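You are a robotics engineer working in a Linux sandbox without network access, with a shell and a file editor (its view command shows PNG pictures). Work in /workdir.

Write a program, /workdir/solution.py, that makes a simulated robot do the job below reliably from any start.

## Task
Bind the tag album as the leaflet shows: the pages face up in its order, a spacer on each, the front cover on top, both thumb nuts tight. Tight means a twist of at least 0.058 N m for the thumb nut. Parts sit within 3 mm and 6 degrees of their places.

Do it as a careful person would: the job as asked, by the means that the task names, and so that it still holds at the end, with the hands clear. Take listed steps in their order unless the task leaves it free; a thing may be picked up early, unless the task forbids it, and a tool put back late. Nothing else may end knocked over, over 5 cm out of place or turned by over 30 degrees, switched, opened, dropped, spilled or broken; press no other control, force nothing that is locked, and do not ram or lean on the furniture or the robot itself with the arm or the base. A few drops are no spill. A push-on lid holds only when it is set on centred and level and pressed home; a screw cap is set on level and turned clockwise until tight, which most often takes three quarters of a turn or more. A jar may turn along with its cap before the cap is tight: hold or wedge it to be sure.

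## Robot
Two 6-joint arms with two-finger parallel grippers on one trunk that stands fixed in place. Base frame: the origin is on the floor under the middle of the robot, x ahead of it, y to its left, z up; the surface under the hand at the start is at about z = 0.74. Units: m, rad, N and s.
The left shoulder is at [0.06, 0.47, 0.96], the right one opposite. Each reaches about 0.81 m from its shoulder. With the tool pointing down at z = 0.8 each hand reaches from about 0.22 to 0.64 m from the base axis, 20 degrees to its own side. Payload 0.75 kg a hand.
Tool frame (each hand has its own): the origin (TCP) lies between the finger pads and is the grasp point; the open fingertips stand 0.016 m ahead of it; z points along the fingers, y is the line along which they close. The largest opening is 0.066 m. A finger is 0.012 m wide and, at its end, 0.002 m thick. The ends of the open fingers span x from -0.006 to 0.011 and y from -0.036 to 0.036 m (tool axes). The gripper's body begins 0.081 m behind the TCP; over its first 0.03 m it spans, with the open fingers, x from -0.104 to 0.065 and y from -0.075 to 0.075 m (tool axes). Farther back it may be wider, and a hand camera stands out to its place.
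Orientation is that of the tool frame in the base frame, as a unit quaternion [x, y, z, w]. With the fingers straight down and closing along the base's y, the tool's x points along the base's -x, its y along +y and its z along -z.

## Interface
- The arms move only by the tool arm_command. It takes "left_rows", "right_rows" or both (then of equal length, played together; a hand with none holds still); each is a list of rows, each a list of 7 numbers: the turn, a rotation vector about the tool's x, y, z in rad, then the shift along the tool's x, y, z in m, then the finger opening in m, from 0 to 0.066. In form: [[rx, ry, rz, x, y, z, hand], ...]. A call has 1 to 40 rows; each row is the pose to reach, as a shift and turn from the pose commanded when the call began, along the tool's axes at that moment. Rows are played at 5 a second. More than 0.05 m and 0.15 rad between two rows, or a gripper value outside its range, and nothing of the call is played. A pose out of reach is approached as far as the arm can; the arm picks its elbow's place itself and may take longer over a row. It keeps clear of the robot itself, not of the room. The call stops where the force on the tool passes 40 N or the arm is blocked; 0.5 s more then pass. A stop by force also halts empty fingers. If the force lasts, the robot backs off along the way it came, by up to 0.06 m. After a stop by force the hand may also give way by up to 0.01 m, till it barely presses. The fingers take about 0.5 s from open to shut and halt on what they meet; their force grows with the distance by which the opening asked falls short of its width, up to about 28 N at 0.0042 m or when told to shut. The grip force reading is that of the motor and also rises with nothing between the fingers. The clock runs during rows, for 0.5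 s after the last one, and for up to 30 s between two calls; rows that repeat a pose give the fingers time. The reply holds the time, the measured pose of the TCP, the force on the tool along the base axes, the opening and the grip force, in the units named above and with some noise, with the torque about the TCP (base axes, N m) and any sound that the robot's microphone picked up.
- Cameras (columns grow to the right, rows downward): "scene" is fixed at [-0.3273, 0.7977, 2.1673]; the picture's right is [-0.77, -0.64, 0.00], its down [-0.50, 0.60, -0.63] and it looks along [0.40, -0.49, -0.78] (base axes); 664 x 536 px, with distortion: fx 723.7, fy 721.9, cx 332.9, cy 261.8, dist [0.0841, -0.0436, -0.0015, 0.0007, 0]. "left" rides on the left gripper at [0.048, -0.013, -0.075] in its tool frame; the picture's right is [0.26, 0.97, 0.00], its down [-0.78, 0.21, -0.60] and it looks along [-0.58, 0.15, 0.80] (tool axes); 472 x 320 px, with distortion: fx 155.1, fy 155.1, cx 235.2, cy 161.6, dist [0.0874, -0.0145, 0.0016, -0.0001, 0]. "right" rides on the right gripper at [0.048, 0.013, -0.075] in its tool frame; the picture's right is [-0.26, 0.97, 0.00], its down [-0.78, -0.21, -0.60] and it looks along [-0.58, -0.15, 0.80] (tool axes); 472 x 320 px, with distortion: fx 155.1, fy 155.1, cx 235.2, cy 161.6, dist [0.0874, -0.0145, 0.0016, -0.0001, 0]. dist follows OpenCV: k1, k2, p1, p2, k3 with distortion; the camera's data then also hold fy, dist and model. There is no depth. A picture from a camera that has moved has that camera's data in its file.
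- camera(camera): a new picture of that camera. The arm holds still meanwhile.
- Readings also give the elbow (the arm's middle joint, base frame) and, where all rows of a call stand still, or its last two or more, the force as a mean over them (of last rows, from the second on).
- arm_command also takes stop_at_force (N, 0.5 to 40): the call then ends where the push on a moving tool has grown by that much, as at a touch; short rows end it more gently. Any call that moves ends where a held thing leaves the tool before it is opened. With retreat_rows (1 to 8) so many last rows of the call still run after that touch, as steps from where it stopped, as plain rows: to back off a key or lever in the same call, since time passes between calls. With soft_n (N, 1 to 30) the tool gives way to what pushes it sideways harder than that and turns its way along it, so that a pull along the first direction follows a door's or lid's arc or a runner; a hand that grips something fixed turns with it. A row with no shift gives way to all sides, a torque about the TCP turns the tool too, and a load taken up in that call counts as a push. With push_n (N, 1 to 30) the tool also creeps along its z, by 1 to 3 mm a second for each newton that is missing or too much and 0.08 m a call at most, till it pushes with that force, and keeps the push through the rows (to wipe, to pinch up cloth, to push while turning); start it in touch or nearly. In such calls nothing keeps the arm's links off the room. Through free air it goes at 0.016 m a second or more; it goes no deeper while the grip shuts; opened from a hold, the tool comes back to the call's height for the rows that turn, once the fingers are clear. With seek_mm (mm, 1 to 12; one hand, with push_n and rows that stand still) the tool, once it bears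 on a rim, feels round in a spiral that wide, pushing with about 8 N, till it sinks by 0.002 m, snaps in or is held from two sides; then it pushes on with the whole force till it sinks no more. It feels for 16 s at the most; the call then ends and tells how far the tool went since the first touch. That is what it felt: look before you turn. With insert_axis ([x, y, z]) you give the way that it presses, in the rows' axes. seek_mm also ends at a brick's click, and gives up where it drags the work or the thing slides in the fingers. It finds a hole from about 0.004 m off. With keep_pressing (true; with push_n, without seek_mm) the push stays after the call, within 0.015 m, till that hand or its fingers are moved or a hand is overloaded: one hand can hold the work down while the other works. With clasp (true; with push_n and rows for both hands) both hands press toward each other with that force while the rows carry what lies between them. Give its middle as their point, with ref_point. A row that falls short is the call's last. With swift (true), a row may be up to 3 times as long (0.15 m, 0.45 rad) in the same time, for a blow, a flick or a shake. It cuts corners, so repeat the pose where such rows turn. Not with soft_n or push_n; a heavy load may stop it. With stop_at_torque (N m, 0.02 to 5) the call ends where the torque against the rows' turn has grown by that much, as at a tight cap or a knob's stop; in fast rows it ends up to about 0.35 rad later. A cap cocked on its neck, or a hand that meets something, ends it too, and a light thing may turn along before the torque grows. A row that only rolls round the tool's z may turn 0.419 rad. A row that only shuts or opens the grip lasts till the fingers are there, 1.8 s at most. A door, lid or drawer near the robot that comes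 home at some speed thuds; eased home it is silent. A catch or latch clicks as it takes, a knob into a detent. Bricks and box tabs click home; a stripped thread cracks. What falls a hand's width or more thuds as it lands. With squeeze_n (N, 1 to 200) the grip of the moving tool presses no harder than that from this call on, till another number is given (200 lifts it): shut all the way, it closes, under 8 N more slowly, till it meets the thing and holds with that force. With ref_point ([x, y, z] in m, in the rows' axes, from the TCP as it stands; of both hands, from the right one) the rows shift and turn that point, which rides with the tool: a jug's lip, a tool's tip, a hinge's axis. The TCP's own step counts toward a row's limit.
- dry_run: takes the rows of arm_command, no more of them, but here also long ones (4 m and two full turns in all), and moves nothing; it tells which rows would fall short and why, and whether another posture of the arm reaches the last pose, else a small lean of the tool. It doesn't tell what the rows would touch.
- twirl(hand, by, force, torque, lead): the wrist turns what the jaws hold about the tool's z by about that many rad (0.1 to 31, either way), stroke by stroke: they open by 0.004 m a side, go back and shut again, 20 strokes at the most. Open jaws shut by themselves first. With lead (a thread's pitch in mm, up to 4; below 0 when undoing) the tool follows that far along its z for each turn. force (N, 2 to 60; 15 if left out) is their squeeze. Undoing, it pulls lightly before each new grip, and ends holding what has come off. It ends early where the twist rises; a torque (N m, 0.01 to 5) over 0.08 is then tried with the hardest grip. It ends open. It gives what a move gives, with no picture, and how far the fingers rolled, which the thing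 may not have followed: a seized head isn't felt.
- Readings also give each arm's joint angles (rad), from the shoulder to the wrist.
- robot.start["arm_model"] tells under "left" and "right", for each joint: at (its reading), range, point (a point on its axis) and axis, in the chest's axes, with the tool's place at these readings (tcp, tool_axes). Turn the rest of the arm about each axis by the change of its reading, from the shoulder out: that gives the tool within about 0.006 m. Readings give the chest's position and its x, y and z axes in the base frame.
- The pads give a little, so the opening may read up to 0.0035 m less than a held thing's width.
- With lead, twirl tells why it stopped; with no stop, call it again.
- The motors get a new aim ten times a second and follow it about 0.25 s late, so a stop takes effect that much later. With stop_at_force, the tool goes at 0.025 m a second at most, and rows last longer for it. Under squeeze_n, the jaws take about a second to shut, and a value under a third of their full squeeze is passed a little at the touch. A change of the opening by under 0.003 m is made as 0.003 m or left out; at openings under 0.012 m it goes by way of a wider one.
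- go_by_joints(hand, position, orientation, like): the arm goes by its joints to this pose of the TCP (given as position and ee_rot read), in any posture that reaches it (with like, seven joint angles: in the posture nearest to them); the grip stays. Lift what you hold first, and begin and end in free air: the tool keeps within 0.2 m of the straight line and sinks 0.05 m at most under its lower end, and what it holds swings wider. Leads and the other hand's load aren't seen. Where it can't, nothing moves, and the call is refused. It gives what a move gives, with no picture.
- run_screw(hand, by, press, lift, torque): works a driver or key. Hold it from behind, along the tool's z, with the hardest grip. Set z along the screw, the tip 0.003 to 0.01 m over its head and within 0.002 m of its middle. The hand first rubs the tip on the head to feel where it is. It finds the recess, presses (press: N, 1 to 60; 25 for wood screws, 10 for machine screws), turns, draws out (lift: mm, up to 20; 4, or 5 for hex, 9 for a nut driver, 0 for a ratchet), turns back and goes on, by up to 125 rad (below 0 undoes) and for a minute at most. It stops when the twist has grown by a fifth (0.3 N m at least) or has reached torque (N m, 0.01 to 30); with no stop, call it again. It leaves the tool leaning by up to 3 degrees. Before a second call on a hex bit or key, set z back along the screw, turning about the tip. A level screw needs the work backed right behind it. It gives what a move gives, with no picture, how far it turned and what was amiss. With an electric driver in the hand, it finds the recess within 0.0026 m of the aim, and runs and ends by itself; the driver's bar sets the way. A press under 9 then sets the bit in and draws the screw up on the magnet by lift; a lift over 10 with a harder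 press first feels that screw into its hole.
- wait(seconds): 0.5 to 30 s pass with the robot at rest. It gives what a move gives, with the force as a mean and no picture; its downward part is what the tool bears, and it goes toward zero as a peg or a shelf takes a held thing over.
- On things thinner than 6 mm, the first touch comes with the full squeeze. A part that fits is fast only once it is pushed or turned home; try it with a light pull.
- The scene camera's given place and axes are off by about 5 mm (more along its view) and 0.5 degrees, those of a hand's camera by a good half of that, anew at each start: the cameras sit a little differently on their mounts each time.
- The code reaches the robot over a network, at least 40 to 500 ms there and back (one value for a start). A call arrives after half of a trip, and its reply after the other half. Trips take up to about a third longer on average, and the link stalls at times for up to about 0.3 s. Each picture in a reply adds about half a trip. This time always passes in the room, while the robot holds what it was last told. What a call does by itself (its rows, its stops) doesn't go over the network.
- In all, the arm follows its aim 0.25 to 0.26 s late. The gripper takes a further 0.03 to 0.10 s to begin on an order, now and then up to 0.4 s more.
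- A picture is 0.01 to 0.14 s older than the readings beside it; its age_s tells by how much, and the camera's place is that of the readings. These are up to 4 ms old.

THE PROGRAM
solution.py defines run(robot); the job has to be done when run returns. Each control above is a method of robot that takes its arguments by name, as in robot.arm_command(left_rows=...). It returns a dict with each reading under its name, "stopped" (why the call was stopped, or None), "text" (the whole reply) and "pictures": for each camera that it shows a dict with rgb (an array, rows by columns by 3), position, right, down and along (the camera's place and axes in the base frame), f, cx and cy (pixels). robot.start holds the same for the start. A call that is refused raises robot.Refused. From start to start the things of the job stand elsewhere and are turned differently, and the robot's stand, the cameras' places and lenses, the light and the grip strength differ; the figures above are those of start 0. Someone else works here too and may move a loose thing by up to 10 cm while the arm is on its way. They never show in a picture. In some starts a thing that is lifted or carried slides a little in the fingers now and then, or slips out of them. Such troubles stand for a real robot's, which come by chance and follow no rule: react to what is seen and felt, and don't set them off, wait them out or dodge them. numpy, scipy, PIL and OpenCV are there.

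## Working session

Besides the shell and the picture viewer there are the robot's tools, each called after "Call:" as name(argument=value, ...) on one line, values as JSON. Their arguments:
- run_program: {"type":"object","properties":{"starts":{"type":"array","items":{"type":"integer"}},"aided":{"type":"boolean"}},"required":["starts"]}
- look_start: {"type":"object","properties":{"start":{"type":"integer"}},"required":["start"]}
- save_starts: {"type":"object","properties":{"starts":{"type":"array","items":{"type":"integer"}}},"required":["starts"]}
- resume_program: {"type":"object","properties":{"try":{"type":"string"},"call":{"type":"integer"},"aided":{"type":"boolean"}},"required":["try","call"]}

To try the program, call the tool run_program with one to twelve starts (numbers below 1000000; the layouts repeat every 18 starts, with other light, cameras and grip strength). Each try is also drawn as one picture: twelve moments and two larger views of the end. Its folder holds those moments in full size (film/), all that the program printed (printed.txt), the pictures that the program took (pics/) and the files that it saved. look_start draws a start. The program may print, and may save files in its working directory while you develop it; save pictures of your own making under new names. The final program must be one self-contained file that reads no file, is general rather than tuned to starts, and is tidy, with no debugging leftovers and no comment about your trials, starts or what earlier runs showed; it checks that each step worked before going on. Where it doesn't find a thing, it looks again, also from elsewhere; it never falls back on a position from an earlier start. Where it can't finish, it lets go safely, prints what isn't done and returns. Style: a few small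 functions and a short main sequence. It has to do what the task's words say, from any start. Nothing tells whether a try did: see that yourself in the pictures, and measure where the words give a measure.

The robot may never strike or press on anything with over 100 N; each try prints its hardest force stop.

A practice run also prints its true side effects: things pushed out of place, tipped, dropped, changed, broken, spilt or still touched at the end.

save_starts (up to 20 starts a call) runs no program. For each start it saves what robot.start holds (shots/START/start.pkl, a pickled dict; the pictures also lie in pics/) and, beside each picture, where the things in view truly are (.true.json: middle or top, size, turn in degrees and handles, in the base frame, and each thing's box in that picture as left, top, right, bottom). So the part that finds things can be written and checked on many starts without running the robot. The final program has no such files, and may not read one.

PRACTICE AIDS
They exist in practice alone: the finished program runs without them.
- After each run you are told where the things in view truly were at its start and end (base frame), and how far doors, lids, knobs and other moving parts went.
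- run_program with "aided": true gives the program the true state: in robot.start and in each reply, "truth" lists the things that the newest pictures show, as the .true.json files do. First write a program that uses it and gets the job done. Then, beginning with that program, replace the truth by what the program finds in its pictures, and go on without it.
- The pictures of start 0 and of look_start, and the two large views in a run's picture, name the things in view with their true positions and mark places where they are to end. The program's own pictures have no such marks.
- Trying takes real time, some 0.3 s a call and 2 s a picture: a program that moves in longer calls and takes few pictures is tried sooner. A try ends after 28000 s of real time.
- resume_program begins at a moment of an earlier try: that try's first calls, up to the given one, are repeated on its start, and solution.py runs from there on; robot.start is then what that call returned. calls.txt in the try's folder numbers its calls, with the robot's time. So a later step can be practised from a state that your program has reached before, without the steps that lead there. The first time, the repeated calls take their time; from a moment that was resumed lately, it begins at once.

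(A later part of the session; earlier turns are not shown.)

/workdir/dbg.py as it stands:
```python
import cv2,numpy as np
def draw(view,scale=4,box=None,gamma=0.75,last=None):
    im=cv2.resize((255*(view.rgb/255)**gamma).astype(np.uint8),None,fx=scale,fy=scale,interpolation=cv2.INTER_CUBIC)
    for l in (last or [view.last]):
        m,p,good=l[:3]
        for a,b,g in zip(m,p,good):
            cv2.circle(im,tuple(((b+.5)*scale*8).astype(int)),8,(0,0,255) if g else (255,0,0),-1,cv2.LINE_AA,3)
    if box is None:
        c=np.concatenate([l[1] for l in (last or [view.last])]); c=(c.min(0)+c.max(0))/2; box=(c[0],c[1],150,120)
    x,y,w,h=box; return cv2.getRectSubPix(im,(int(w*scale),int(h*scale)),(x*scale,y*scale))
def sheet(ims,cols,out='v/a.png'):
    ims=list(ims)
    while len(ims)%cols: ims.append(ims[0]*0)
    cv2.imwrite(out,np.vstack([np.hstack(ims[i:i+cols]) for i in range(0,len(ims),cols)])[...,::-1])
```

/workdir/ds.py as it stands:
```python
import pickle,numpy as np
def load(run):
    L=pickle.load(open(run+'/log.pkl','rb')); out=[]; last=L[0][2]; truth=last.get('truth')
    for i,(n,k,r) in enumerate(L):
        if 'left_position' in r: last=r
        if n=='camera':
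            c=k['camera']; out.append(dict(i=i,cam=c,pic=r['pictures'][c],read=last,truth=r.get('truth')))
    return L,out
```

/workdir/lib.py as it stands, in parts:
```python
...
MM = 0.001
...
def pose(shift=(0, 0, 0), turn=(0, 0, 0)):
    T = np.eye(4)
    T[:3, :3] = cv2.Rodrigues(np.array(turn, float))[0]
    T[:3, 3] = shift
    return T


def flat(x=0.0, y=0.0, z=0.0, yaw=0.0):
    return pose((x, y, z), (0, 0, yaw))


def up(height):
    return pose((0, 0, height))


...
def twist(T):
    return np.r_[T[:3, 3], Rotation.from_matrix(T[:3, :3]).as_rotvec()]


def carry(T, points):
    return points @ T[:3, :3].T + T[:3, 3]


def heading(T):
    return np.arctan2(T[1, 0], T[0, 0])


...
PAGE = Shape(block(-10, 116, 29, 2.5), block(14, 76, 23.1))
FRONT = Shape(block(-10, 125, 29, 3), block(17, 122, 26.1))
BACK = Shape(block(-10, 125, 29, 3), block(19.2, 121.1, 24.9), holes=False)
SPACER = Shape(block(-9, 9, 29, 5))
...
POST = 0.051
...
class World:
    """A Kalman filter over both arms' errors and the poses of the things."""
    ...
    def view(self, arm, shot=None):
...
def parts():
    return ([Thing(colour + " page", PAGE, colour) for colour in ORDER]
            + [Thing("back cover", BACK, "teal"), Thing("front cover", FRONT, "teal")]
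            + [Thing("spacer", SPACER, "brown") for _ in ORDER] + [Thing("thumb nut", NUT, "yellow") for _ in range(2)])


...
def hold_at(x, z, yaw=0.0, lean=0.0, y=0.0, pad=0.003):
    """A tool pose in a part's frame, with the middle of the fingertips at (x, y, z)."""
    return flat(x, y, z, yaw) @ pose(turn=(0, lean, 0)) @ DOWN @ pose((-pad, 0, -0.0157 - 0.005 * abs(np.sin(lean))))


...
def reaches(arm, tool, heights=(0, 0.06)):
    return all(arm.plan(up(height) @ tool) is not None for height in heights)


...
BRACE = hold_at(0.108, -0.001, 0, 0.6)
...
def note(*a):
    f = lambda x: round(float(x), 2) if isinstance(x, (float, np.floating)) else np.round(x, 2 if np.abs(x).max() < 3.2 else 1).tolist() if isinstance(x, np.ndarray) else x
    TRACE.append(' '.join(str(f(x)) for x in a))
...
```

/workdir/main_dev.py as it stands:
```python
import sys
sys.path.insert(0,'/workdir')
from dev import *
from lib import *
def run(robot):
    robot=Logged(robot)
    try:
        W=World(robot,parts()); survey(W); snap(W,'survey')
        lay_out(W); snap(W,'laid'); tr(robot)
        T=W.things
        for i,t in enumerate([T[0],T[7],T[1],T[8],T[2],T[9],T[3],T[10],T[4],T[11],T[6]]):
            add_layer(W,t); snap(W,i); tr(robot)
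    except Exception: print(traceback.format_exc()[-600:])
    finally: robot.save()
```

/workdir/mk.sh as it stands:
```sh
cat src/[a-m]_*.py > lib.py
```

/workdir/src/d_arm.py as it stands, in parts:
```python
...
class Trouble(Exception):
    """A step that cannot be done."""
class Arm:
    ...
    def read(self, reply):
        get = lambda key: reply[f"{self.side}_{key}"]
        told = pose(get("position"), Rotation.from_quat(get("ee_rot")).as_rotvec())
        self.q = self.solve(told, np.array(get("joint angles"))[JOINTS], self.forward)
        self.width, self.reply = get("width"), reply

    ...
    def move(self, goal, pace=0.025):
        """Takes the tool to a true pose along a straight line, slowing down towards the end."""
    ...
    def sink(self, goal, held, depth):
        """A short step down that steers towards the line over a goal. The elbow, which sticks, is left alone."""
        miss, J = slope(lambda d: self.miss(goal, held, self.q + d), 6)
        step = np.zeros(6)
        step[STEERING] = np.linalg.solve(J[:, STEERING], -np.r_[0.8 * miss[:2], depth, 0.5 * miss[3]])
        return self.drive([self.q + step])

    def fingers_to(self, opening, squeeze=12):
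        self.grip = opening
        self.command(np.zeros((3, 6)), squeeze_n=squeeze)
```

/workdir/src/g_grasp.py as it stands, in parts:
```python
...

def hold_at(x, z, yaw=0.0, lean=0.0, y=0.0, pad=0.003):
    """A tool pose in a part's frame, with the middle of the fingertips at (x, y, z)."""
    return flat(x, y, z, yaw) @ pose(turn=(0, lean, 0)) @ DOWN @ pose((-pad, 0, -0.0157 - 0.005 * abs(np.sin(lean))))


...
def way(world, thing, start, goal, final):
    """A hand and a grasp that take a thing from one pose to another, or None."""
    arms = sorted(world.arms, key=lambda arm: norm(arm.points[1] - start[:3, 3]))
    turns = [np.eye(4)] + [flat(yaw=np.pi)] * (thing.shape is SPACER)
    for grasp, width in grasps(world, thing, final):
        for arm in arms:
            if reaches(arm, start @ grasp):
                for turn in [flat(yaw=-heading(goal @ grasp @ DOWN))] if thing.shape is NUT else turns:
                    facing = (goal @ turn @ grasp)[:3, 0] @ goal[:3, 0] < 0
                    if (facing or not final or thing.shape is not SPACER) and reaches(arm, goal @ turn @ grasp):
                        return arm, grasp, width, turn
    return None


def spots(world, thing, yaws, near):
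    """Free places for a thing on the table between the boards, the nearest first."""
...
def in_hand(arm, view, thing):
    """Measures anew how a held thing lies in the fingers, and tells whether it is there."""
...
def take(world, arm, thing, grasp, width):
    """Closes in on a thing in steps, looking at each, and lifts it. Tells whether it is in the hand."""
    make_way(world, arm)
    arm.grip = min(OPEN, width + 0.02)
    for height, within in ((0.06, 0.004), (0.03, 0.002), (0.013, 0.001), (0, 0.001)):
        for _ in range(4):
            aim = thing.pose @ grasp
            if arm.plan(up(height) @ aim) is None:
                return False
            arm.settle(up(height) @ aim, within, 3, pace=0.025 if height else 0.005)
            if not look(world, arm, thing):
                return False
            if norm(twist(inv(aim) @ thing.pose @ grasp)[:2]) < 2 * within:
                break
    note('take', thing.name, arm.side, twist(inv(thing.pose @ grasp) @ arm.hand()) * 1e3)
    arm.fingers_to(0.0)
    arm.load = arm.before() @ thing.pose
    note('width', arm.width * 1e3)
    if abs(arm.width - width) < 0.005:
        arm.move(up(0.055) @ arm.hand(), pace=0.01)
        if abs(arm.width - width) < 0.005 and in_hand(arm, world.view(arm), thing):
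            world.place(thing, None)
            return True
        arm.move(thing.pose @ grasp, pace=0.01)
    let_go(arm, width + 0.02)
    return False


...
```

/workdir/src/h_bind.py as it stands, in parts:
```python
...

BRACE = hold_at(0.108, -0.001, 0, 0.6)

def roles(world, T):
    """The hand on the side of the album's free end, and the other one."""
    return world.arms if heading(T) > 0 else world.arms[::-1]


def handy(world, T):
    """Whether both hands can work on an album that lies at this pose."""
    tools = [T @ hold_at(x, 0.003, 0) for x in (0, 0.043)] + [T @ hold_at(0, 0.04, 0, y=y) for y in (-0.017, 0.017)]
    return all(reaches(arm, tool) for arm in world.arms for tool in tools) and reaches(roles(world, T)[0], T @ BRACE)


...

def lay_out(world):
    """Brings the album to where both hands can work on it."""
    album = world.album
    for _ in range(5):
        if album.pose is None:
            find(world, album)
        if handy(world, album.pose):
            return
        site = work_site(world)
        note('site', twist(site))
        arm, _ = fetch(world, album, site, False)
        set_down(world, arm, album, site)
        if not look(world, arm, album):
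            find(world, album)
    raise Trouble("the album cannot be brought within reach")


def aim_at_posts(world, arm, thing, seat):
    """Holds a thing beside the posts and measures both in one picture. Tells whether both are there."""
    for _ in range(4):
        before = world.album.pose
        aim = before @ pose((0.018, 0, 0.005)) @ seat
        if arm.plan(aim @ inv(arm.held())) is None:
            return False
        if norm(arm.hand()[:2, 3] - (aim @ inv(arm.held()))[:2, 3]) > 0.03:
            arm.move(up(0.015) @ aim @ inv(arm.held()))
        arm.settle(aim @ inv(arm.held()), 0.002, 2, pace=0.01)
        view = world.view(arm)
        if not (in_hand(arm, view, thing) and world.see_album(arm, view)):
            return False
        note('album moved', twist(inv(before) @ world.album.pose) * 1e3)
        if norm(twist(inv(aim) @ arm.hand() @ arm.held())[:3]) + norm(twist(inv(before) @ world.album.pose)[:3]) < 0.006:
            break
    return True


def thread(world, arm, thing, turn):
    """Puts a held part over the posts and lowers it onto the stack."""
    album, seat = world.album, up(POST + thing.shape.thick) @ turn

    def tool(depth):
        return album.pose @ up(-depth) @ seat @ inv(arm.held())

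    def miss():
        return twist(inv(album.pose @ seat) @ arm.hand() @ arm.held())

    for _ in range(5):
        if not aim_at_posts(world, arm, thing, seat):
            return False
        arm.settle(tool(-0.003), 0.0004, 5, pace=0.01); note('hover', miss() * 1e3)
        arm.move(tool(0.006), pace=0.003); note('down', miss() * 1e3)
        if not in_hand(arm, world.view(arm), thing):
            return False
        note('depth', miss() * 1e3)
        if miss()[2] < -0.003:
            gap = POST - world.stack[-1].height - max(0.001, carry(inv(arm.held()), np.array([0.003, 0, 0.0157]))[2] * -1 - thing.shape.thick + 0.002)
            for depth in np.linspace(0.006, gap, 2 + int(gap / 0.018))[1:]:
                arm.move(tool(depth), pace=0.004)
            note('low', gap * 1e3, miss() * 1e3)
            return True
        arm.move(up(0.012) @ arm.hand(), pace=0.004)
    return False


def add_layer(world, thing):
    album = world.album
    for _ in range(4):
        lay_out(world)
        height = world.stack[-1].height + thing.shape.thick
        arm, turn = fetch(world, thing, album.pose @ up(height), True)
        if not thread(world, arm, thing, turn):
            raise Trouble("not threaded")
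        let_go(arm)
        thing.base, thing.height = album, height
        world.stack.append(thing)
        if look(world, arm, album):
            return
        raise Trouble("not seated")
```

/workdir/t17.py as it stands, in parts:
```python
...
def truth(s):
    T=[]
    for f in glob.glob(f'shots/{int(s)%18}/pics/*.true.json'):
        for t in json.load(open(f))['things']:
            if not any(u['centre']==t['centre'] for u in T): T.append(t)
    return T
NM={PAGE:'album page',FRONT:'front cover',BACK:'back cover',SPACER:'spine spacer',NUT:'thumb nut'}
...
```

View /workdir/start0/pics/000_scene.png

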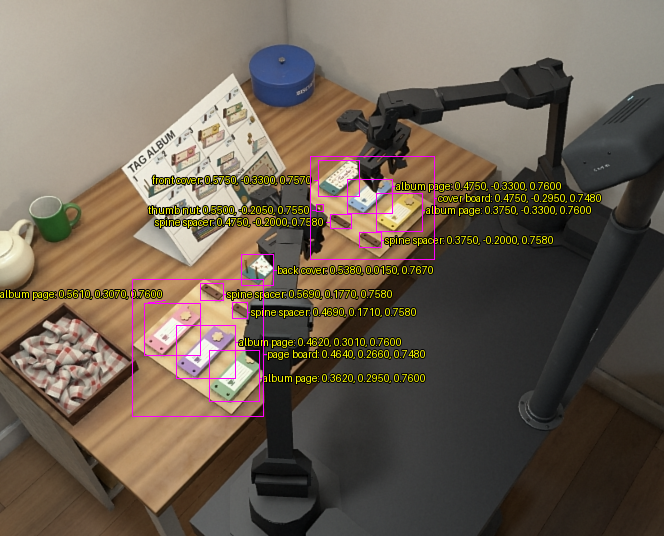

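```bash
cd /workdir && cat t23.py t17.py fv.py; cat solution.py; ls runs; ls runs/009_start3; cat runs/009_start3/trace.txt | cut -c1-220
```

```text
from t17 import *
import pickle
for s in range(18):
    st=pickle.load(open(f'shots/{s}/start.pkl','rb'))
    class R: start=st
    W=World(R,parts()); t0=time.time()
    TT=truth(s)
    used=[]
    for th in W.things:
        t=[t for t in TT if t['name']==NM[th.shape] and t not in used][0]; used.append(t)
        c=t['centre']; th.pose=flat(c[0],c[1],{BACK:TABLE,NUT:BOARD}.get(th.shape,RISER)+th.shape.thick,np.radians(t['yaw']))@pose((-0.0575*(th.shape.label is not None),0,0))
    W.boards=[carry(t.pose,t.shape.body) for t in W.loose()]; W.edge=np.concatenate(W.boards)[:,0].min()-0.02
    site=work_site(W)
    out=[]
    for th in W.things:
        p=way(W,th,th.pose,site@up(0.02*(th is not W.album)),th is not W.album)
        if p is None: out.append(th.name+' STAGE')
        elif abs(p[1][2,2])<0.999: out.append(th.name+' lean %.2f'%np.arccos(-p[1][2,2]))
    print(s,handy(W,W.album.pose),round(W.edge,3),np.round(site[:2,3],2)*100,round(heading(site),1),out,round(time.time()-t0,1))
import lib,sys,pickle,time,json,glob
from lib import *
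from ds import load
from dbg import *
np.set_printoptions(precision=1,suppress=True,linewidth=200)
def truth(s):
    T=[]
    for f in glob.glob(f'shots/{int(s)%18}/pics/*.true.json'):
        for t in json.load(open(f))['things']:
            if not any(u['centre']==t['centre'] for u in T): T.append(t)
    return T
NM={PAGE:'album page',FRONT:'front cover',BACK:'back cover',SPACER:'spine spacer',NUT:'thumb nut'}
def report(W,TT):
    for th in W.things:
        if th.pose is None: print('MISSING',th.name,end='; '); continue
        c=carry(th.pose,np.array([0.0575*(th.shape.label is not None),0,0]))
        t=min([t for t in TT if t['name']==NM[th.shape]],key=lambda t:norm(c[:2]-t['centre'][:2]))
        dy=(np.degrees(heading(th.pose))-t['yaw']+180)%360-180
        if th.shape is SPACER: dy=(dy+90)%180-90
        print(th.name.split()[0],(c[:2]-t['centre'][:2])*1e3,'' if th.shape is NUT else round(dy),end='; ')
    print()
if __name__=='__main__':
  ims=[]
  for run in sys.argv[1:]:
    L,D=load(run)
    class R: start=L[0][2]
    W=World(R,parts()); A=dict(zip(('left','right'),W.arms)); t=time.time()
    learn(W,[(A[d['cam']],d['read'],d['pic']) for d in D[:12]]); print(run,time.time()-t)
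    report(W,truth(run.split('start')[1]))
    for a in W.arms: print(a.side,a.errors*1e3)
    n=0
    for d in D[6:12]:
        a=A[d['cam']]; a.read(d['read']); v=W.view(a,d['pic'])
        for th in W.things[-2:]:
            if th.pose is None or not in_sight(v,W.before(a)@th.pose,NUT) or n>5: continue
            c=v.pixels((W.before(a)@th.pose)[:3,3]); n+=1
            f=lambda im:cv2.resize(cv2.getRectSubPix(im,(30,30),tuple(c)),None,fx=4,fy=4,interpolation=cv2.INTER_CUBIC)
            ims.append(np.hstack([f(d['pic']['rgb']),f((np.stack([v.maps['brass'],v.maps['yellow'],v.maps['brown']],-1)*255).astype(np.uint8))]))
  sheet(ims,6)
"""fv.py run first last [tagfilter]: draws logged fits"""
import sys,pickle,cv2,numpy as np
from dbg import sheet
F=pickle.load(open(f'runs/{sys.argv[1]}/fits.pkl','rb'))
lo,hi=int(sys.argv[2]),int(sys.argv[3]); tags=sys.argv[4].split(',') if len(sys.argv)>4 and sys.argv[4] else None
w=int(sys.argv[5]) if len(sys.argv)>5 else 150; sc=480/w; ims=[]
for tag,rgb,last,n in F:
    if not lo<=n<=hi or tags and not any(t in tag for t in tags): continue
    im=cv2.resize((255*(np.asarray(rgb)/255)**0.75).astype(np.uint8),None,fx=sc,fy=sc,interpolation=cv2.INTER_CUBIC); c=(236,120)
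    if last is not None:
        for b,g in zip(last[1],last[2]): cv2.circle(im,tuple(((b+.5)*sc*8).astype(int)),8,(0,0,255) if g else (255,0,0),-1,cv2.LINE_AA,3)
        c=(last[1].min(0)+last[1].max(0))/2
    im=cv2.getRectSubPix(im,(480,400),(c[0]*sc,c[1]*sc)); cv2.putText(im,f'{n} {tag}',(4,18),0,0.6,(0,255,0),2); ims.append(im)
print(len(ims)); sheet(ims[:16],4 if len(ims)>6 else min(3,len(ims)))
import sys
sys.path.insert(0,'/workdir')
from dev import *
from lib import *
def run(robot):
    W=World(robot,parts()); out=[]
    for a in W.arms: park(a)
    for a,x,y in((W.arms[0],0.30,-0.02),(W.arms[0],0.36,0.0),(W.arms[1],0.30,-0.02),(W.arms[1],0.36,-0.02)):
        make_way(W,a)
        G=flat(x,y,0.815,1.5); a.move(up(0.05)@G@hold_at(0,0))
        for rep in range(12):
            g=hold_at(0.025*(rep%2),-0.006); held=inv(g); rec=[]
            a.move(G@pose((0.018,0,0.008))@g,0.01); rec.append(a.miss(G@pose((0.018,0,0)),held))
            a.move(up(0.012)@G@g,0.01); rec.append(a.miss(G,held))
            while rec[-1][2]>-0.003 and len(rec)<14:
                a.sink(G,held,0.0025); rec.append(a.miss(G,held))
            out.append((a.side,x,np.array(rec)*1e3,a.friction))
    pickle.dump(out,open('sys.pkl','wb'))
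002_start0
003_start4
004_start11
004_start4
006_start0
006_start12
006_start16
006_start3
006_start6
006_start9
007_start12
007_start3
007_start6
007_start9
008_start3
009_start3
009_start6
010_start3
011_start3
012_start3
013_start3
014_start3
015_start3
016_start3
017_start3
018_start3
calls.txt
film
film.png
fits.pkl
log.pkl
pics
printed.txt
snap_0.pkl
snap_laid.pkl
snap_survey.pkl
solution.py
trace.txt
SNAP survey log 31 clock 56.0
site [0.3, -0.02, 0.74, 0.0, 0.0, 1.5]
plan back cover left 0.04 [0.0, 0.0, 3.14] False
  see top [0.55, 0.54] 0.95 [0.1, 1.3, 0.9, -0.1, -5.3, -1.9]
  see posts [0.55, 0.54] 0.46 [0.03, 0.01, 0.02, -1.62, 1.98, -0.22]
  see top [0.5, 0.56] 0.93 [-0.5, -0.1, -0.2, -0.1, -4.4, 1.2]
  see posts [0.5, 0.56] 0.53 [0.1, -0.0, 0.1, 2.4, 4.7, 0.1]
  see top [0.5, 0.58] 0.92 [-0.27, 0.14, -0.0, -0.08, -3.15, 0.63]
  see posts [0.5, 0.58] 0.77 [0.1, -0.0, 0.1, 0.8, 4.6, 0.1]
  see top [0.5, 0.59] 0.93 [-0.09, 0.21, -0.13, 0.05, -2.63, -0.65]
  see posts [0.5, 0.59] 0.73 [0.11, -0.03, 0.03, 0.76, 2.94, 0.29]
take back cover left [0.6, 1.7, 0.2, -4.8, 4.5, 8.3]
width 38.2
in hand back cover 0.96 [-0.1, -1.5, -1.3, -15.0, -37.4, 11.1]
in hand back cover 0.95 [-0.09, 0.08, -0.09, 1.88, 2.97, -0.43]
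  see top [0.52, 0.61] 0.96 [-1.1, 0.0, 0.2, -0.1, -3.8, -3.3]
  see posts [0.52, 0.61] 0.69 [0.1, -0.0, 0.1, 1.8, 3.6, 0.0]
SNAP laid log 55 clock None
   TRUTH [(' cover', [0.301, 0.036, 0.767], 86.0, 0)]
plan pink page left 0.06 [0.0, 0.0, 0.0] False
  see pink page [1.0, 0.79] 0.96 [-1.6, -1.3, 1.0, 0.3, -3.5, -3.0]
  see pink page [1.0, 0.79] 0.98 [-0.16, 0.04, 0.02, 0.73, -1.14, 0.87]
  see pink page [1.0, 0.78] 0.99 [-0.08, -0.2, 0.06, 0.82, 0.37, 2.33]
  see pink page [1.0, 0.76] 0.99 [0.16, 0.09, 0.18, 0.68, 0.03, -0.65]
take pink page left [-0.1, -0.2, -0.3, -1.8, -1.0, 4.1]
width 57.3
in hand pink page 0.95 [0.05, -0.35, 0.33, 0.95, 1.54, 2.85]
in hand pink page 0.94 [-0.3, 0.1, 0.3, -9.0, -2.2, -1.1]
  see top [0.2, 0.33] 0.96 [-0.27, 0.18, 0.0, 0.16, 0.05, 1.54]
  see posts [0.2, 0.33] 0.5 [0.1, -0.0, 0.3, 1.2, 10.1, -2.7]
album moved [0.37, 0.09, -0.01, 0.13, 1.05, -0.91]
hover [-0.01, 0.43, 3.07, 2.1, -0.32, -0.64]
down [-2.1, -1.1, -0.7, -6.8, 4.6, -0.2]
in hand pink page 0.96 [0.0, 0.1, 0.1, -6.6, 4.1, -0.5]
depth [-2.0, -1.0, -0.6, -13.3, 9.6, -0.7]
in hand pink page 0.95 [-0.0, -0.1, 0.1, 4.7, 0.9, 0.9]
  see top [0.2, 0.36] 0.96 [-0.92, 0.25, -0.11, -0.03, 0.09, -0.16]
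  see posts [0.2, 0.36] 0.45 [0.01, 0.02, 0.02, -0.63, 1.13, -1.98]
album moved [-0.72, 0.28, -0.01, -0.06, 0.1, -1.9]
hover [1.5, 2.1, 1.7, 1.7, -3.2, -3.9]
down [-1.8, -0.3, -6.2, -0.1, 0.7, 2.2]
in hand pink page 0.93 [0.0, 0.0, 0.2, 0.3, 8.2, -0.9]
depth [-1.8, -0.2, -6.1, 0.2, 9.9, 1.2]
low 45.42 [-1.4, -2.3, -45.0, -0.6, 3.4, -0.4]
  see top [1.0, 0.86] 0.97 [-1.7, -1.9, -0.3, -9.3, -14.6, -5.0]
  see posts [1.0, 0.86] 0.63 [-0.0, 0.4, -0.5, -0.7, -0.7, -4.8]
SNAP 0 log 96 clock None
   TRUTH [(' cover', [0.302, 0.035, 0.767], 86.0, 0), ('m page', [0.303, 0.034, 0.747], 86.0, 0)]
plan spacer left 0.06 [0.0, 0.0, 0.0] False
  see spacer [1.0, 0.84] 0.96 [0.3, 0.0, -1.14, 0.24, -0.45, 1.79]
  see spacer [1.0, 0.84] 0.93 [0.8, 0.1, -0.5, -0.2, -0.2, 3.3]
  see spacer [1.0, 0.85] 0.93 [0.31, -0.42, -0.32, 0.02, 0.25, -2.2]
  see spacer [0.95, 0.76] 0.85 [0.66, -0.12, -0.36, 0.27, 0.75, 2.49]
take spacer left [0.62, -0.88, 0.97, 2.7, 2.62, 2.26]
width 57.8
in hand spacer 0.93 [0.5, -0.2, -1.5, -3.8, 36.4, 2.4]
in hand spacer 0.93 [0.2, -0.0, -0.2, 2.2, 5.1, 0.5]
  see top [0.8, 0.66] 0.89 [-0.3, -1.0, 0.2, -5.8, -13.0, 0.6]
  see posts [0.8, 0.66] 0.78 [0.11, 0.46, -0.62, -1.42, -0.32, -0.47]
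album moved [-0.17, -0.28, -0.01, -0.27, -0.06, -0.29]
hover [-0.5, 2.7, 2.5, 0.2, 0.7, 4.4]
down [-3.3, -0.9, -2.1, -9.4, 14.3, -0.8]
in hand spacer 0.94 [-0.5, -0.0, 0.9, 3.7, 22.4, 2.0]
depth [-3.8, -0.9, -1.3, -6.2, 36.7, 1.1]
in hand spacer 0.89 [0.5, 0.0, -0.8, -2.6, -17.1, -0.1]
  see top [0.8, 0.66] 0.89 [0.0, -0.3, 0.3, -3.9, -7.5, -0.9]
  see posts [0.8, 0.66] 0.82 [0.3, 0.2, -0.2, -1.7, 0.9, 12.0]
album moved [0.4, 0.1, -0.0, -0.2, 0.0, 10.8]
hover [-0.4, -0.5, 6.3, 2.5, -4.5, 6.4]
down [-2.0, -1.3, -6.6, -2.7, 4.9, -2.1]
in hand spacer 0.9 [-0.9, -0.3, 2.6, 4.0, -207.6, -3.8]
depth [-2.8, -1.6, -4.0, 0.5, -202.7, -5.4]
low 40.63 [0.6, 1.5, -39.6, 2.1, 0.1, -1.2]
  see top [1.0, 0.52] 0.37 [4.2, -4.5, -2.3, -2.2, -5.1, 38.6]
```

```bash
cd /workdir && cat > t30.py <<'E'
from t17 import *
import pickle
for s in range(18):
    TT=truth(s)
    bs=[t for t in TT if 'board' in t['name']]
    bc=[t for t in TT if 'back' in t['name']][0]
    P=[]
    for t in TT:
        sh={v:k for k,v in NM.items()}.get(t['name'])
        if sh is None or sh is BACK: continue
        c=t['centre']; T=flat(c[0],c[1],0,np.radians(t['yaw']))@pose((-0.0575*(sh.label is not None),0,0)); P.append(carry(T,sh.body))
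    P=np.concatenate(P)
    print(s,'minx %.3f'%P[:,0].min(),'ygap %.3f %.3f'%(P[P[:,1]<0,1].max(),P[P[:,1]>0,1].min()),[(t['centre'][:2],t['size'][:2],t['yaw']) for t in bs],bc['centre'][:2],bc['yaw'])
E
python3 t30.py; python3 - <<'E'
import json
d=json.load(open('/workdir/shots/6/pics/000_scene.true.json'))
print([(t['name'],t['centre'],t['size']) for t in d['things'] if t['name'] not in ('album page','spine spacer')])
E
```

```text
0 minx 0.330 ygap -0.191 0.154 [([0.464, 0.266], [0.24, 0.3], -87.0), ([0.475, -0.295], [0.24, 0.3], -90.0)] [0.538, 0.015] -88.0
1 minx 0.275 ygap -0.123 0.155 [([0.428, 0.292], [0.24, 0.3], -73.0), ([0.434, -0.244], [0.24, 0.3], -88.0)] [0.42, 0.038] -112.0
2 minx 0.290 ygap -0.132 0.173 [([0.439, 0.303], [0.24, 0.3], -103.0), ([0.425, -0.245], [0.24, 0.3], -90.0)] [0.443, 0.029] -83.0
3 minx 0.280 ygap -0.141 0.196 [([0.414, 0.307], [0.24, 0.3], -87.0), ([0.425, -0.245], [0.24, 0.3], -90.0)] [0.43, 0.043] -86.0
4 minx 0.259 ygap -0.178 0.159 [([0.39, 0.263], [0.24, 0.3], -90.0), ([0.395, -0.295], [0.24, 0.3], -86.0)] [0.362, -0.002] -89.0
5 minx 0.346 ygap -0.191 0.164 [([0.475, -0.295], [0.24, 0.3], -90.0), ([0.509, 0.271], [0.24, 0.3], -91.0)] [0.51, -0.022] 19.0
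6 minx 0.344 ygap -0.236 0.105 [([0.474, -0.341], [0.24, 0.3], -89.0), ([0.502, 0.217], [0.24, 0.3], -86.0)] [0.512, -0.055] -58.0
7 minx 0.293 ygap -0.128 0.165 [([0.44, 0.293], [0.24, 0.3], -78.0), ([0.427, -0.239], [0.24, 0.3], -93.0)] [0.452, 0.043] -121.0
8 minx 0.346 ygap -0.191 0.141 [([0.475, -0.295], [0.24, 0.3], -90.0), ([0.479, 0.249], [0.24, 0.3], -88.0)] [0.519, -0.009] -76.0
9 minx 0.264 ygap -0.239 0.099 [([0.398, -0.345], [0.24, 0.3], -87.0)] [0.423, -0.061] -99.0
10 minx 0.346 ygap -0.134 0.189 [([0.493, 0.297], [0.24, 0.3], -88.0), ([0.475, -0.245], [0.24, 0.3], -90.0)] [0.507, 0.055] -123.0
11 minx 0.251 ygap -0.178 0.147 [([0.392, 0.257], [0.24, 0.3], -87.0), ([0.381, -0.286], [0.24, 0.3], -90.0)] [0.383, 0.011] -100.0
12 minx 0.301 ygap -0.133 0.200 [([0.439, 0.314], [0.24, 0.3], -95.0), ([0.445, -0.245], [0.24, 0.3], -94.0)] [0.403, 0.025] -22.0
13 minx 0.294 ygap -0.182 0.151 [([0.425, -0.295], [0.24, 0.3], -90.0), ([0.425, 0.258], [0.24, 0.3], -91.0)] [0.488, -0.025] 173.0
14 minx 0.297 ygap -0.126 0.191 [([0.431, 0.303], [0.24, 0.3], -87.0), ([0.441, -0.238], [0.24, 0.3], -84.0)] [0.486, 0.064] -108.0
15 minx 0.346 ygap -0.191 0.131 [([0.475, -0.295], [0.24, 0.3], -90.0), ([0.493, 0.254], [0.24, 0.3], -99.0)] [0.533, -0.037] 54.0
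16 minx 0.342 ygap -0.133 0.186 [([0.49, -0.244], [0.24, 0.3], -93.0), ([0.476, 0.297], [0.24, 0.3], -87.0)] [0.504, 0.061] 65.0
17 minx 0.274 ygap -0.132 0.174 [([0.436, -0.238], [0.24, 0.3], -85.0), ([0.422, 0.305], [0.24, 0.3], -77.0)] [0.444, 0.0] 96.0
[('back cover', [0.512, -0.055, 0.767], [0.135, 0.058, 0.054]), ('front cover', [0.575, -0.375, 0.757], [0.135, 0.058, 0.003]), ('thumb nut', [0.548, -0.251, 0.755], [0.018, 0.018, 0.014]), ('thumb nut', [0.607, -0.27, 0.755], [0.018, 0.018, 0.014]), ('cover board', [0.474, -0.341, 0.748], [0.24, 0.3, 0.016]), ('page board', [0.502, 0.217, 0.748], [0.24, 0.3, 0.016])]
```

View /workdir/shots/6/pics/000_scene.png

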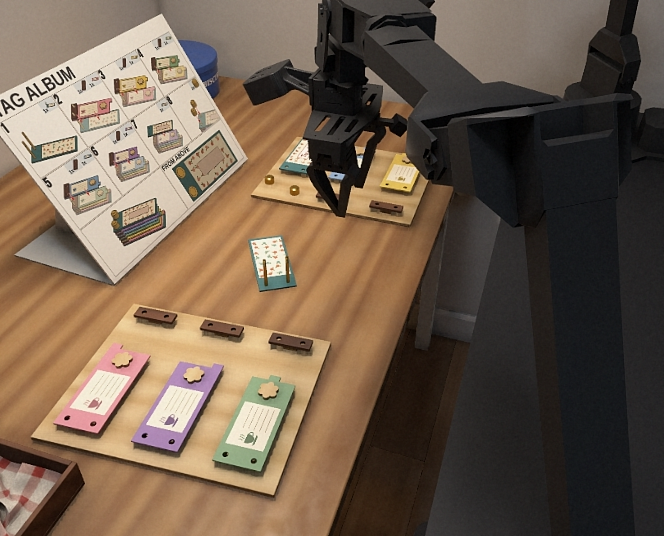

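```bash
cd /workdir && sh mk.sh && cat > t31.py <<'E'
from t17 import *
import pickle
st=pickle.load(open(f'shots/6/start.pkl','rb'))
class R: start=st
W=World(R,parts())
for yaw in (1.5,1.1,0.7,0.3):
  print(yaw)
  for x in np.arange(0.33,0.41,0.01):
    row=''
    for y in np.arange(-0.08,0.06,0.01):
        T=flat(x,y,0.743,yaw)
        tools = [T @ hold_at(x_, 0.003, 0) for x_ in (0, 0.043)] + [T @ hold_at(0, 0.04, 0, y=y_) for y_ in (-0.017, 0.017)]
        r=[[reaches(a,t) for t in tools] for a in W.arms]
        row+=' '+('#' if all(r[0]) and all(r[1]) else 'l' if not all(r[0]) and all(r[1]) else 'r' if all(r[0]) else '.')+('b' if not reaches(W.arms[0],T@BRACE) else ' ')
    print('%.2f'%x,row)
E
python3 t31.py
```

```text
1.5
0.33  l  l  l  l  #  #  #  #  #  r  r  r  r  r  r 
0.34  l  l  l  l  l  #  #  #  r  r  r  r  r  r  r 
0.35  l  l  l  l  l  #  #  #  r  r  r  r  r  r  r 
0.36  l  l  l  l  l  l  #  r  r  r  r  r  r  r  r 
0.37  l  l  l  l  l  l  #  r  r  r  r  r  r  r  r 
0.38  l  l  l  l  l  l  .  r  r  r  r  r  r  r  r 
0.39  l  l  l  l  l  .  .  .  r  r  r  r  r  r  r 
0.40  l  l  l  l  .  .  .  .  .  r  r  r  r  r  r 
1.1
0.33  l  l  l  l  l  #  #  #  r  r  r  r  r  r  r 
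0.34  l  l  l  l  l  #  #  #  r  r  r  r  r  r  r 
0.35  l  l  l  l  l  l  #  r  r  r  r  r  r  r  r 
0.36  l  l  l  l  l  l  r  r  r  r  r  r  r  r  r 
0.37  l  l  l  l  l  l  .  r  r  r  r  r  r  r  r 
0.38  l  l  l  l  l  .  .  .  r  r  r  r  r  r  r 
0.39  l  l  l  l  .  .  .  .  r  r  r  r  r  r  r 
0.40  l  l  l  l  .  .  .  .  .  r  r  r  r  r  r 
0.7
0.33  lb lb lb lb lb #  #  #  #  r  r  r  r  r  r 
0.34  lb lb lb lb lb lb #  #  r  r  r  r  r  r  r 
0.35  lb lb lb lb lb lb #b rb r  r  r  r  r  r  r 
0.36  lb lb lb lb lb lb lb rb rb r  r  r  r  r  r 
0.37  lb lb lb lb lb lb .b rb rb rb rb r  r  r  r 
0.38  lb lb lb lb lb .b .b .b rb rb rb rb r  r  r 
0.39  lb lb lb lb .b .b .b .b .b rb rb rb rb rb r 
0.40  lb lb lb lb .b .b .b .b .b .b rb rb rb rb rb
0.3
0.33  lb lb lb lb lb #b #b #b #b #b rb rb rb rb rb
0.34  lb lb lb lb lb lb #b #b #b rb rb rb rb rb rb
0.35  lb lb lb lb lb lb #b #b rb rb rb rb rb rb rb
0.36  lb lb lb lb lb lb lb #b rb rb rb rb rb rb rb
0.37  lb lb lb lb lb lb lb .b rb rb rb rb rb rb rb
0.38  lb lb lb lb lb lb .b .b rb rb rb rb rb rb rb
0.39  lb lb lb lb lb .b .b .b .b rb rb rb rb rb rb
0.40  lb lb lb lb .b .b .b .b .b .b rb rb rb rb rb
```

```bash
cd /workdir && python3 - <<'E'
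import re
p='src/h_bind.py'; s=open(p).read()
a=s.index('def handy'); b=s.index('def lay_out')
s=s[:a]+'''def handy(world, T, lean=0.15):
    """Whether both hands, leaning by no more than that, can work on an album that lies at this pose."""
    helper, worker = roles(world, T)
    jobs = [(helper, BRACE), (helper, hold_at(0, 0.003, 0, lean)), (worker, hold_at(0.025 + ASIDE, 0.003, 0, -lean))]
    jobs += [(worker, hold_at(0, 0.04, 0, y=y)) for y in (-0.017, 0.017)]
    return all(reaches(arm, T @ tool) for arm, tool in jobs)


def work_site(world):
    """The handy place that the album is most easily brought to."""
    album = world.album
    for lean in (0, 0.15):
        sites = []
        for side in (1, -1):
            free = spots(world, album, side * np.arange(0.7, 1.8, 0.2), (0.3, -0.02 * side, 1.5 * side))
            sites += islice((spot for spot in islice(free, 100)
                             if all(handy(world, pose((0.005, y, 0)) @ spot, lean) for y in (-0.005, 0.005))), 1)
        if sites:
            return min(sites, key=lambda site: (way(world, album, album.pose, site, False) is None) - abs(np.sin(heading(site))))
    raise Trouble("there is no room to work on the album")


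'''+s[b:]
s=s.replace('BRACE = hold_at(0.108, -0.001, 0, 0.6)','BRACE = hold_at(0.108, -0.001, 0, 0.6)')
s=s.replace("pose((0.018, 0, 0.005)) @ seat","pose((ASIDE, 0, 0.008)) @ seat")
a=s.index('def thread'); b=s.index('def add_layer')
s=s[:a]+'''def glide(arm, goal, depth):
    """Steers the held part down the line over a goal. Tells whether it got that far below the goal."""
    held, stalls = arm.held(), 0
    for _ in range(25):
        miss = arm.miss(goal, held)
        note('   glide', miss * 1e3)
        if miss[2] < -depth or stalls > 2:
            break
        astray = norm(miss[:2]) > 1.1 * MM
        if astray and 0 < miss[2] < 1.2 * MM:
            arm.sink(goal, held, -0.004)
        else:
            arm.sink(goal, held, 0 if astray and 0 < miss[2] < 0.004 else 0.0025)
        stalls = stalls + 1 if miss[2] < 1.2 * MM and arm.miss(goal, held)[2] > miss[2] - 0.7 * MM else 0
    return miss[2] < -depth


def thread(world, arm, thing, turn):
    """Puts a held part over the posts and lowers it onto the stack."""
    album, seat = world.album, up(POST + thing.shape.thick) @ turn
    for _ in range(6):
        if not aim_at_posts(world, arm, thing, seat):
            return False
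        goal = album.pose @ seat
        arm.move(up(0.01) @ goal @ inv(arm.held()), pace=0.01)
        for depth in (0.002, 0.008):
            held, sunk = arm.held(), glide(arm, goal, depth)
            if not in_hand(arm, world.view(arm), thing):
                return False
            slip = twist(inv(held) @ arm.held())
            note('depth', sunk, arm.miss(goal, arm.held()) * 1e3, slip * 1e3)
            if not sunk or norm(slip[3:]) > 0.08 or slip[2] > 1.5 * MM:
                break
        else:
            tips = -carry(inv(arm.held()), np.array([0.003, 0, 0.0157]))[2] - thing.shape.thick
            gap = POST - world.stack[-1].height - max(MM, tips + 0.002)
            for depth in np.linspace(0.008, gap, 2 + int(gap / 0.018))[1:]:
                arm.move(up(-depth) @ goal @ inv(arm.held()), pace=0.004)
            note('low', gap * 1e3, arm.miss(goal, arm.held()) * 1e3)
            return True
        arm.move(up(0.012) @ goal @ inv(arm.held()), pace=0.004)
    return False


'''+s[b:]
open(p,'w').write(s)
p='src/g_grasp.py'; s=open(p).read()
s=s.replace('''def hold_at(''','''ASIDE = 0.018


def hold_at(''',1)
s=s.replace('''                    if (facing or not final or thing.shape is not SPACER) and reaches(arm, goal @ turn @ grasp):
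''','''                    ends = [goal @ pose((x, 0, 0)) @ turn @ grasp for x in [0, ASIDE][:1 + final]]
                    if (facing or not final or thing.shape is not SPACER) and all(reaches(arm, end) for end in ends):
''')
s=s.replace("arm.fingers_to(0.0)","arm.fingers_to(0.0, 12 if thing.shape in (PAGE, FRONT) else 25)")
open(p,'w').write(s)
p='src/d_arm.py'; s=open(p).read()
s=s.replace("-np.r_[0.8 * miss[:2], depth, 0.5 * miss[3]]","-np.r_[0.65 * miss[:2], depth, 0.5 * miss[3]]")
open(p,'w').write(s)
E
sh mk.sh; cp main_dev.py solution.py; python3 t23.py
```

```text
0 False 0.31 [34.  2.] -1.5 ['back cover lean 0.30', 'thumb nut STAGE'] 0.8
1 False 0.255 [30. -2.] 1.5 ['thumb nut STAGE'] 0.7
2 False 0.27 [30. -2.] 1.5 [] 0.6
3 False 0.26 [30. -2.] 1.5 [] 0.7
4 True 0.239 [30. -2.] 1.5 [] 0.7
5 False 0.326 [36. -2.] 1.5 ['spacer STAGE', 'thumb nut STAGE'] 6.6
6 False 0.324 [36.  2.] -1.5 ['back cover lean 0.30', 'spacer STAGE'] 9.4
7 False 0.273 [31. -2.] 1.5 ['thumb nut STAGE'] 0.7
8 False 0.326 [36.  2.] -1.5 ['back cover lean 0.15', 'spacer lean 0.30', 'thumb nut STAGE'] 6.7
9 False 0.244 [30.  2.] -1.5 ['back cover lean 0.15'] 1.7
10 False 0.326 [36. -2.] 1.5 ['back cover STAGE', 'spacer lean 0.15', 'thumb nut STAGE', 'thumb nut STAGE'] 6.4
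11 False 0.231 [30. -2.] 1.5 [] 0.7
12 False 0.281 [32. -2.] 1.5 ['thumb nut STAGE'] 0.6
13 False 0.274 [31.  2.] -1.5 ['back cover lean 0.60'] 0.8
14 False 0.277 [31. -2.] 1.5 ['thumb nut STAGE'] 0.7
15 False 0.326 [36. -2.] 1.5 ['spacer lean 0.45', 'thumb nut STAGE'] 6.0
16 False 0.322 [36. -2.] 1.5 ['back cover lean 0.30', 'thumb nut STAGE', 'thumb nut STAGE'] 5.5
17 False 0.254 [30. -2.] 1.5 [] 0.6
```

Call:
run_program(starts=[3,6], aided=true)

```text
start 3: the program ran to its end; ended at 167 s after 70 calls; force stops 0; side effects: album pink is still touched; album pink does not stay where it was left; picture: runs/019_start3/film.png
truly, at the start (base frame, m): back cover middle [0.43, 0.043, 0.767], turned -86.0 degrees; album page middle [0.511, 0.348, 0.76], turned -87.0 degrees; spine spacer middle [0.319, 0.207, 0.758], turned -87.0 degrees; album page middle [0.325, -0.28, 0.76], turned -90.0 degrees; spine spacer middle [0.419, 0.212, 0.758], turned -87.0 degrees; album page middle [0.312, 0.337, 0.76], turned -87.0 degrees; spine spacer middle [0.519, 0.218, 0.758], turned -87.0 degrees; album page middle [0.425, -0.28, 0.76], turned -90.0 degrees; spine spacer middle [0.325, -0.15, 0.758], turned -90.0 degrees; album page middle [0.412, 0.342, 0.76], turned -87.0 degrees; spine spacer middle [0.425, -0.15, 0.758], turned -90.0 degrees; front cover middle [0.525, -0.28, 0.757], turned -90.0 degrees; thumb nut middle [0.5, -0.155, 0.755], turned 90.0 degrees; thumb nut middle [0.551, -0.17, 0.755], turned -83.0 degrees; page board middle [0.414, 0.307, 0.748], turned -87.0 degrees; cover board middle [0.425, -0.245, 0.748], turned -90.0 degrees
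truly, at the end (base frame, m): back cover middle [0.302, 0.039, 0.767], turned 86.0 degrees; album page middle [0.302, 0.056, 0.807], turned 86.0 degrees; spine spacer middle [0.319, 0.207, 0.758], turned -87.0 degrees; album page middle [0.325, -0.28, 0.76], turned -90.0 degrees; spine spacer middle [0.419, 0.212, 0.758], turned -87.0 degrees; album page middle [0.312, 0.337, 0.76], turned -87.0 degrees; spine spacer middle [0.519, 0.218, 0.758], turned -87.0 degrees; album page middle [0.425, -0.28, 0.76], turned -90.0 degrees; spine spacer middle [0.325, -0.15, 0.758], turned -90.0 degrees; album page middle [0.412, 0.342, 0.76], turned -87.0 degrees; spine spacer middle [0.425, -0.15, 0.758], turned -90.0 degrees; front cover middle [0.525, -0.28, 0.757], turned -90.0 degrees; thumb nut middle [0.5, -0.155, 0.755], turned 90.0 degrees; thumb nut middle [0.551, -0.17, 0.755], turned -83.0 degrees; cover board middle [0.425, -0.245, 0.748], turned -90.0 degrees; page board middle [0.414, 0.307, 0.748], turned -87.0 degrees
Traceback (most recent call last):
  File "solution.py", line 12, in run
    add_layer(W,t); snap(W,i); tr(robot)
    ~~~~~~~~~^^^^^
  File "/workdir/lib.py", line 950, in add_layer
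    raise Trouble("not threaded")
lib.Trouble: not threaded

start 6: the program ran to its end; ended at 622 s after 304 calls; force stops 0; side effects: none; picture: runs/019_start6/film.png
truly, at the start (base frame, m): back cover middle [0.512, -0.055, 0.767], turned -58.0 degrees; album page middle [0.6, 0.259, 0.76], turned -86.0 degrees; spine spacer middle [0.409, 0.116, 0.758], turned -86.0 degrees; album page middle [0.375, -0.377, 0.76], turned -89.0 degrees; spine spacer middle [0.509, 0.123, 0.758], turned -86.0 degrees; album page middle [0.4, 0.245, 0.76], turned -86.0 degrees; spine spacer middle [0.608, 0.129, 0.758], turned -86.0 degrees; album page middle [0.475, -0.376, 0.76], turned -89.0 degrees; spine spacer middle [0.373, -0.247, 0.758], turned -89.0 degrees; album page middle [0.5, 0.252, 0.76], turned -86.0 degrees; spine spacer middle [0.473, -0.246, 0.758], turned -89.0 degrees; front cover middle [0.575, -0.375, 0.757], turned -89.0 degrees; thumb nut middle [0.548, -0.251, 0.755], turned 91.0 degrees; thumb nut middle [0.607, -0.27, 0.755], turned -147.0 degrees; cover board middle [0.474, -0.341, 0.748], turned -89.0 degrees; page board middle [0.502, 0.217, 0.748], turned -86.0 degrees
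truly, at the end (base frame, m): back cover middle [0.372, -0.045, 0.767], turned -85.0 degrees; album page middle [0.373, -0.046, 0.747], turned -85.0 degrees; spine spacer middle [0.368, 0.011, 0.748], turned 95.0 degrees; album page middle [0.371, -0.045, 0.754], turned -85.0 degrees; spine spacer middle [0.509, 0.123, 0.758], turned -86.0 degrees; album page middle [0.373, -0.045, 0.761], turned -85.0 degrees; spine spacer middle [0.43, -0.051, 0.742], turned -179.0 degrees; album page middle [0.475, -0.376, 0.76], turned -89.0 degrees; spine spacer middle [0.373, -0.247, 0.758], turned -89.0 degrees; album page middle [0.5, 0.252, 0.76], turned -86.0 degrees; spine spacer middle [0.368, 0.011, 0.755], turned 95.0 degrees; front cover middle [0.575, -0.375, 0.757], turned -89.0 degrees; page board middle [0.502, 0.217, 0.748], turned -86.0 degrees; cover board middle [0.474, -0.341, 0.748], turned -89.0 degrees; tea towel middle [0.676, 0.467, 0.761], its own corners [[0.557, 0.538, 0.747], [0.557, 0.382, 0.759], [0.793, 0.396, 0.747], [0.793, 0.537, 0.747]], 32% lying open; linen tray middle [0.675, 0.465, 0.76], turned -90.0 degrees
Traceback (most recent call last):
  File "solution.py", line 12, in run
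    add_layer(W,t); snap(W,i); tr(robot)
    ~~~~~~~~~^^^^^
  File "/workdir/lib.py", line 948, in add_layer
    arm, turn = fetch(world, thing, album.pose @ up(height), True)
                ~~~~~^^^^^^^^^^^^^^^^^^^^^^^^^^^^^^^^^^^^^^^^^^^^^
  File "/workdir/lib.py", line 828, in fetch
    raise Trouble(f"the {thing.name} cannot be picked up")
lib.Trouble: the spacer cannot be picked up
```

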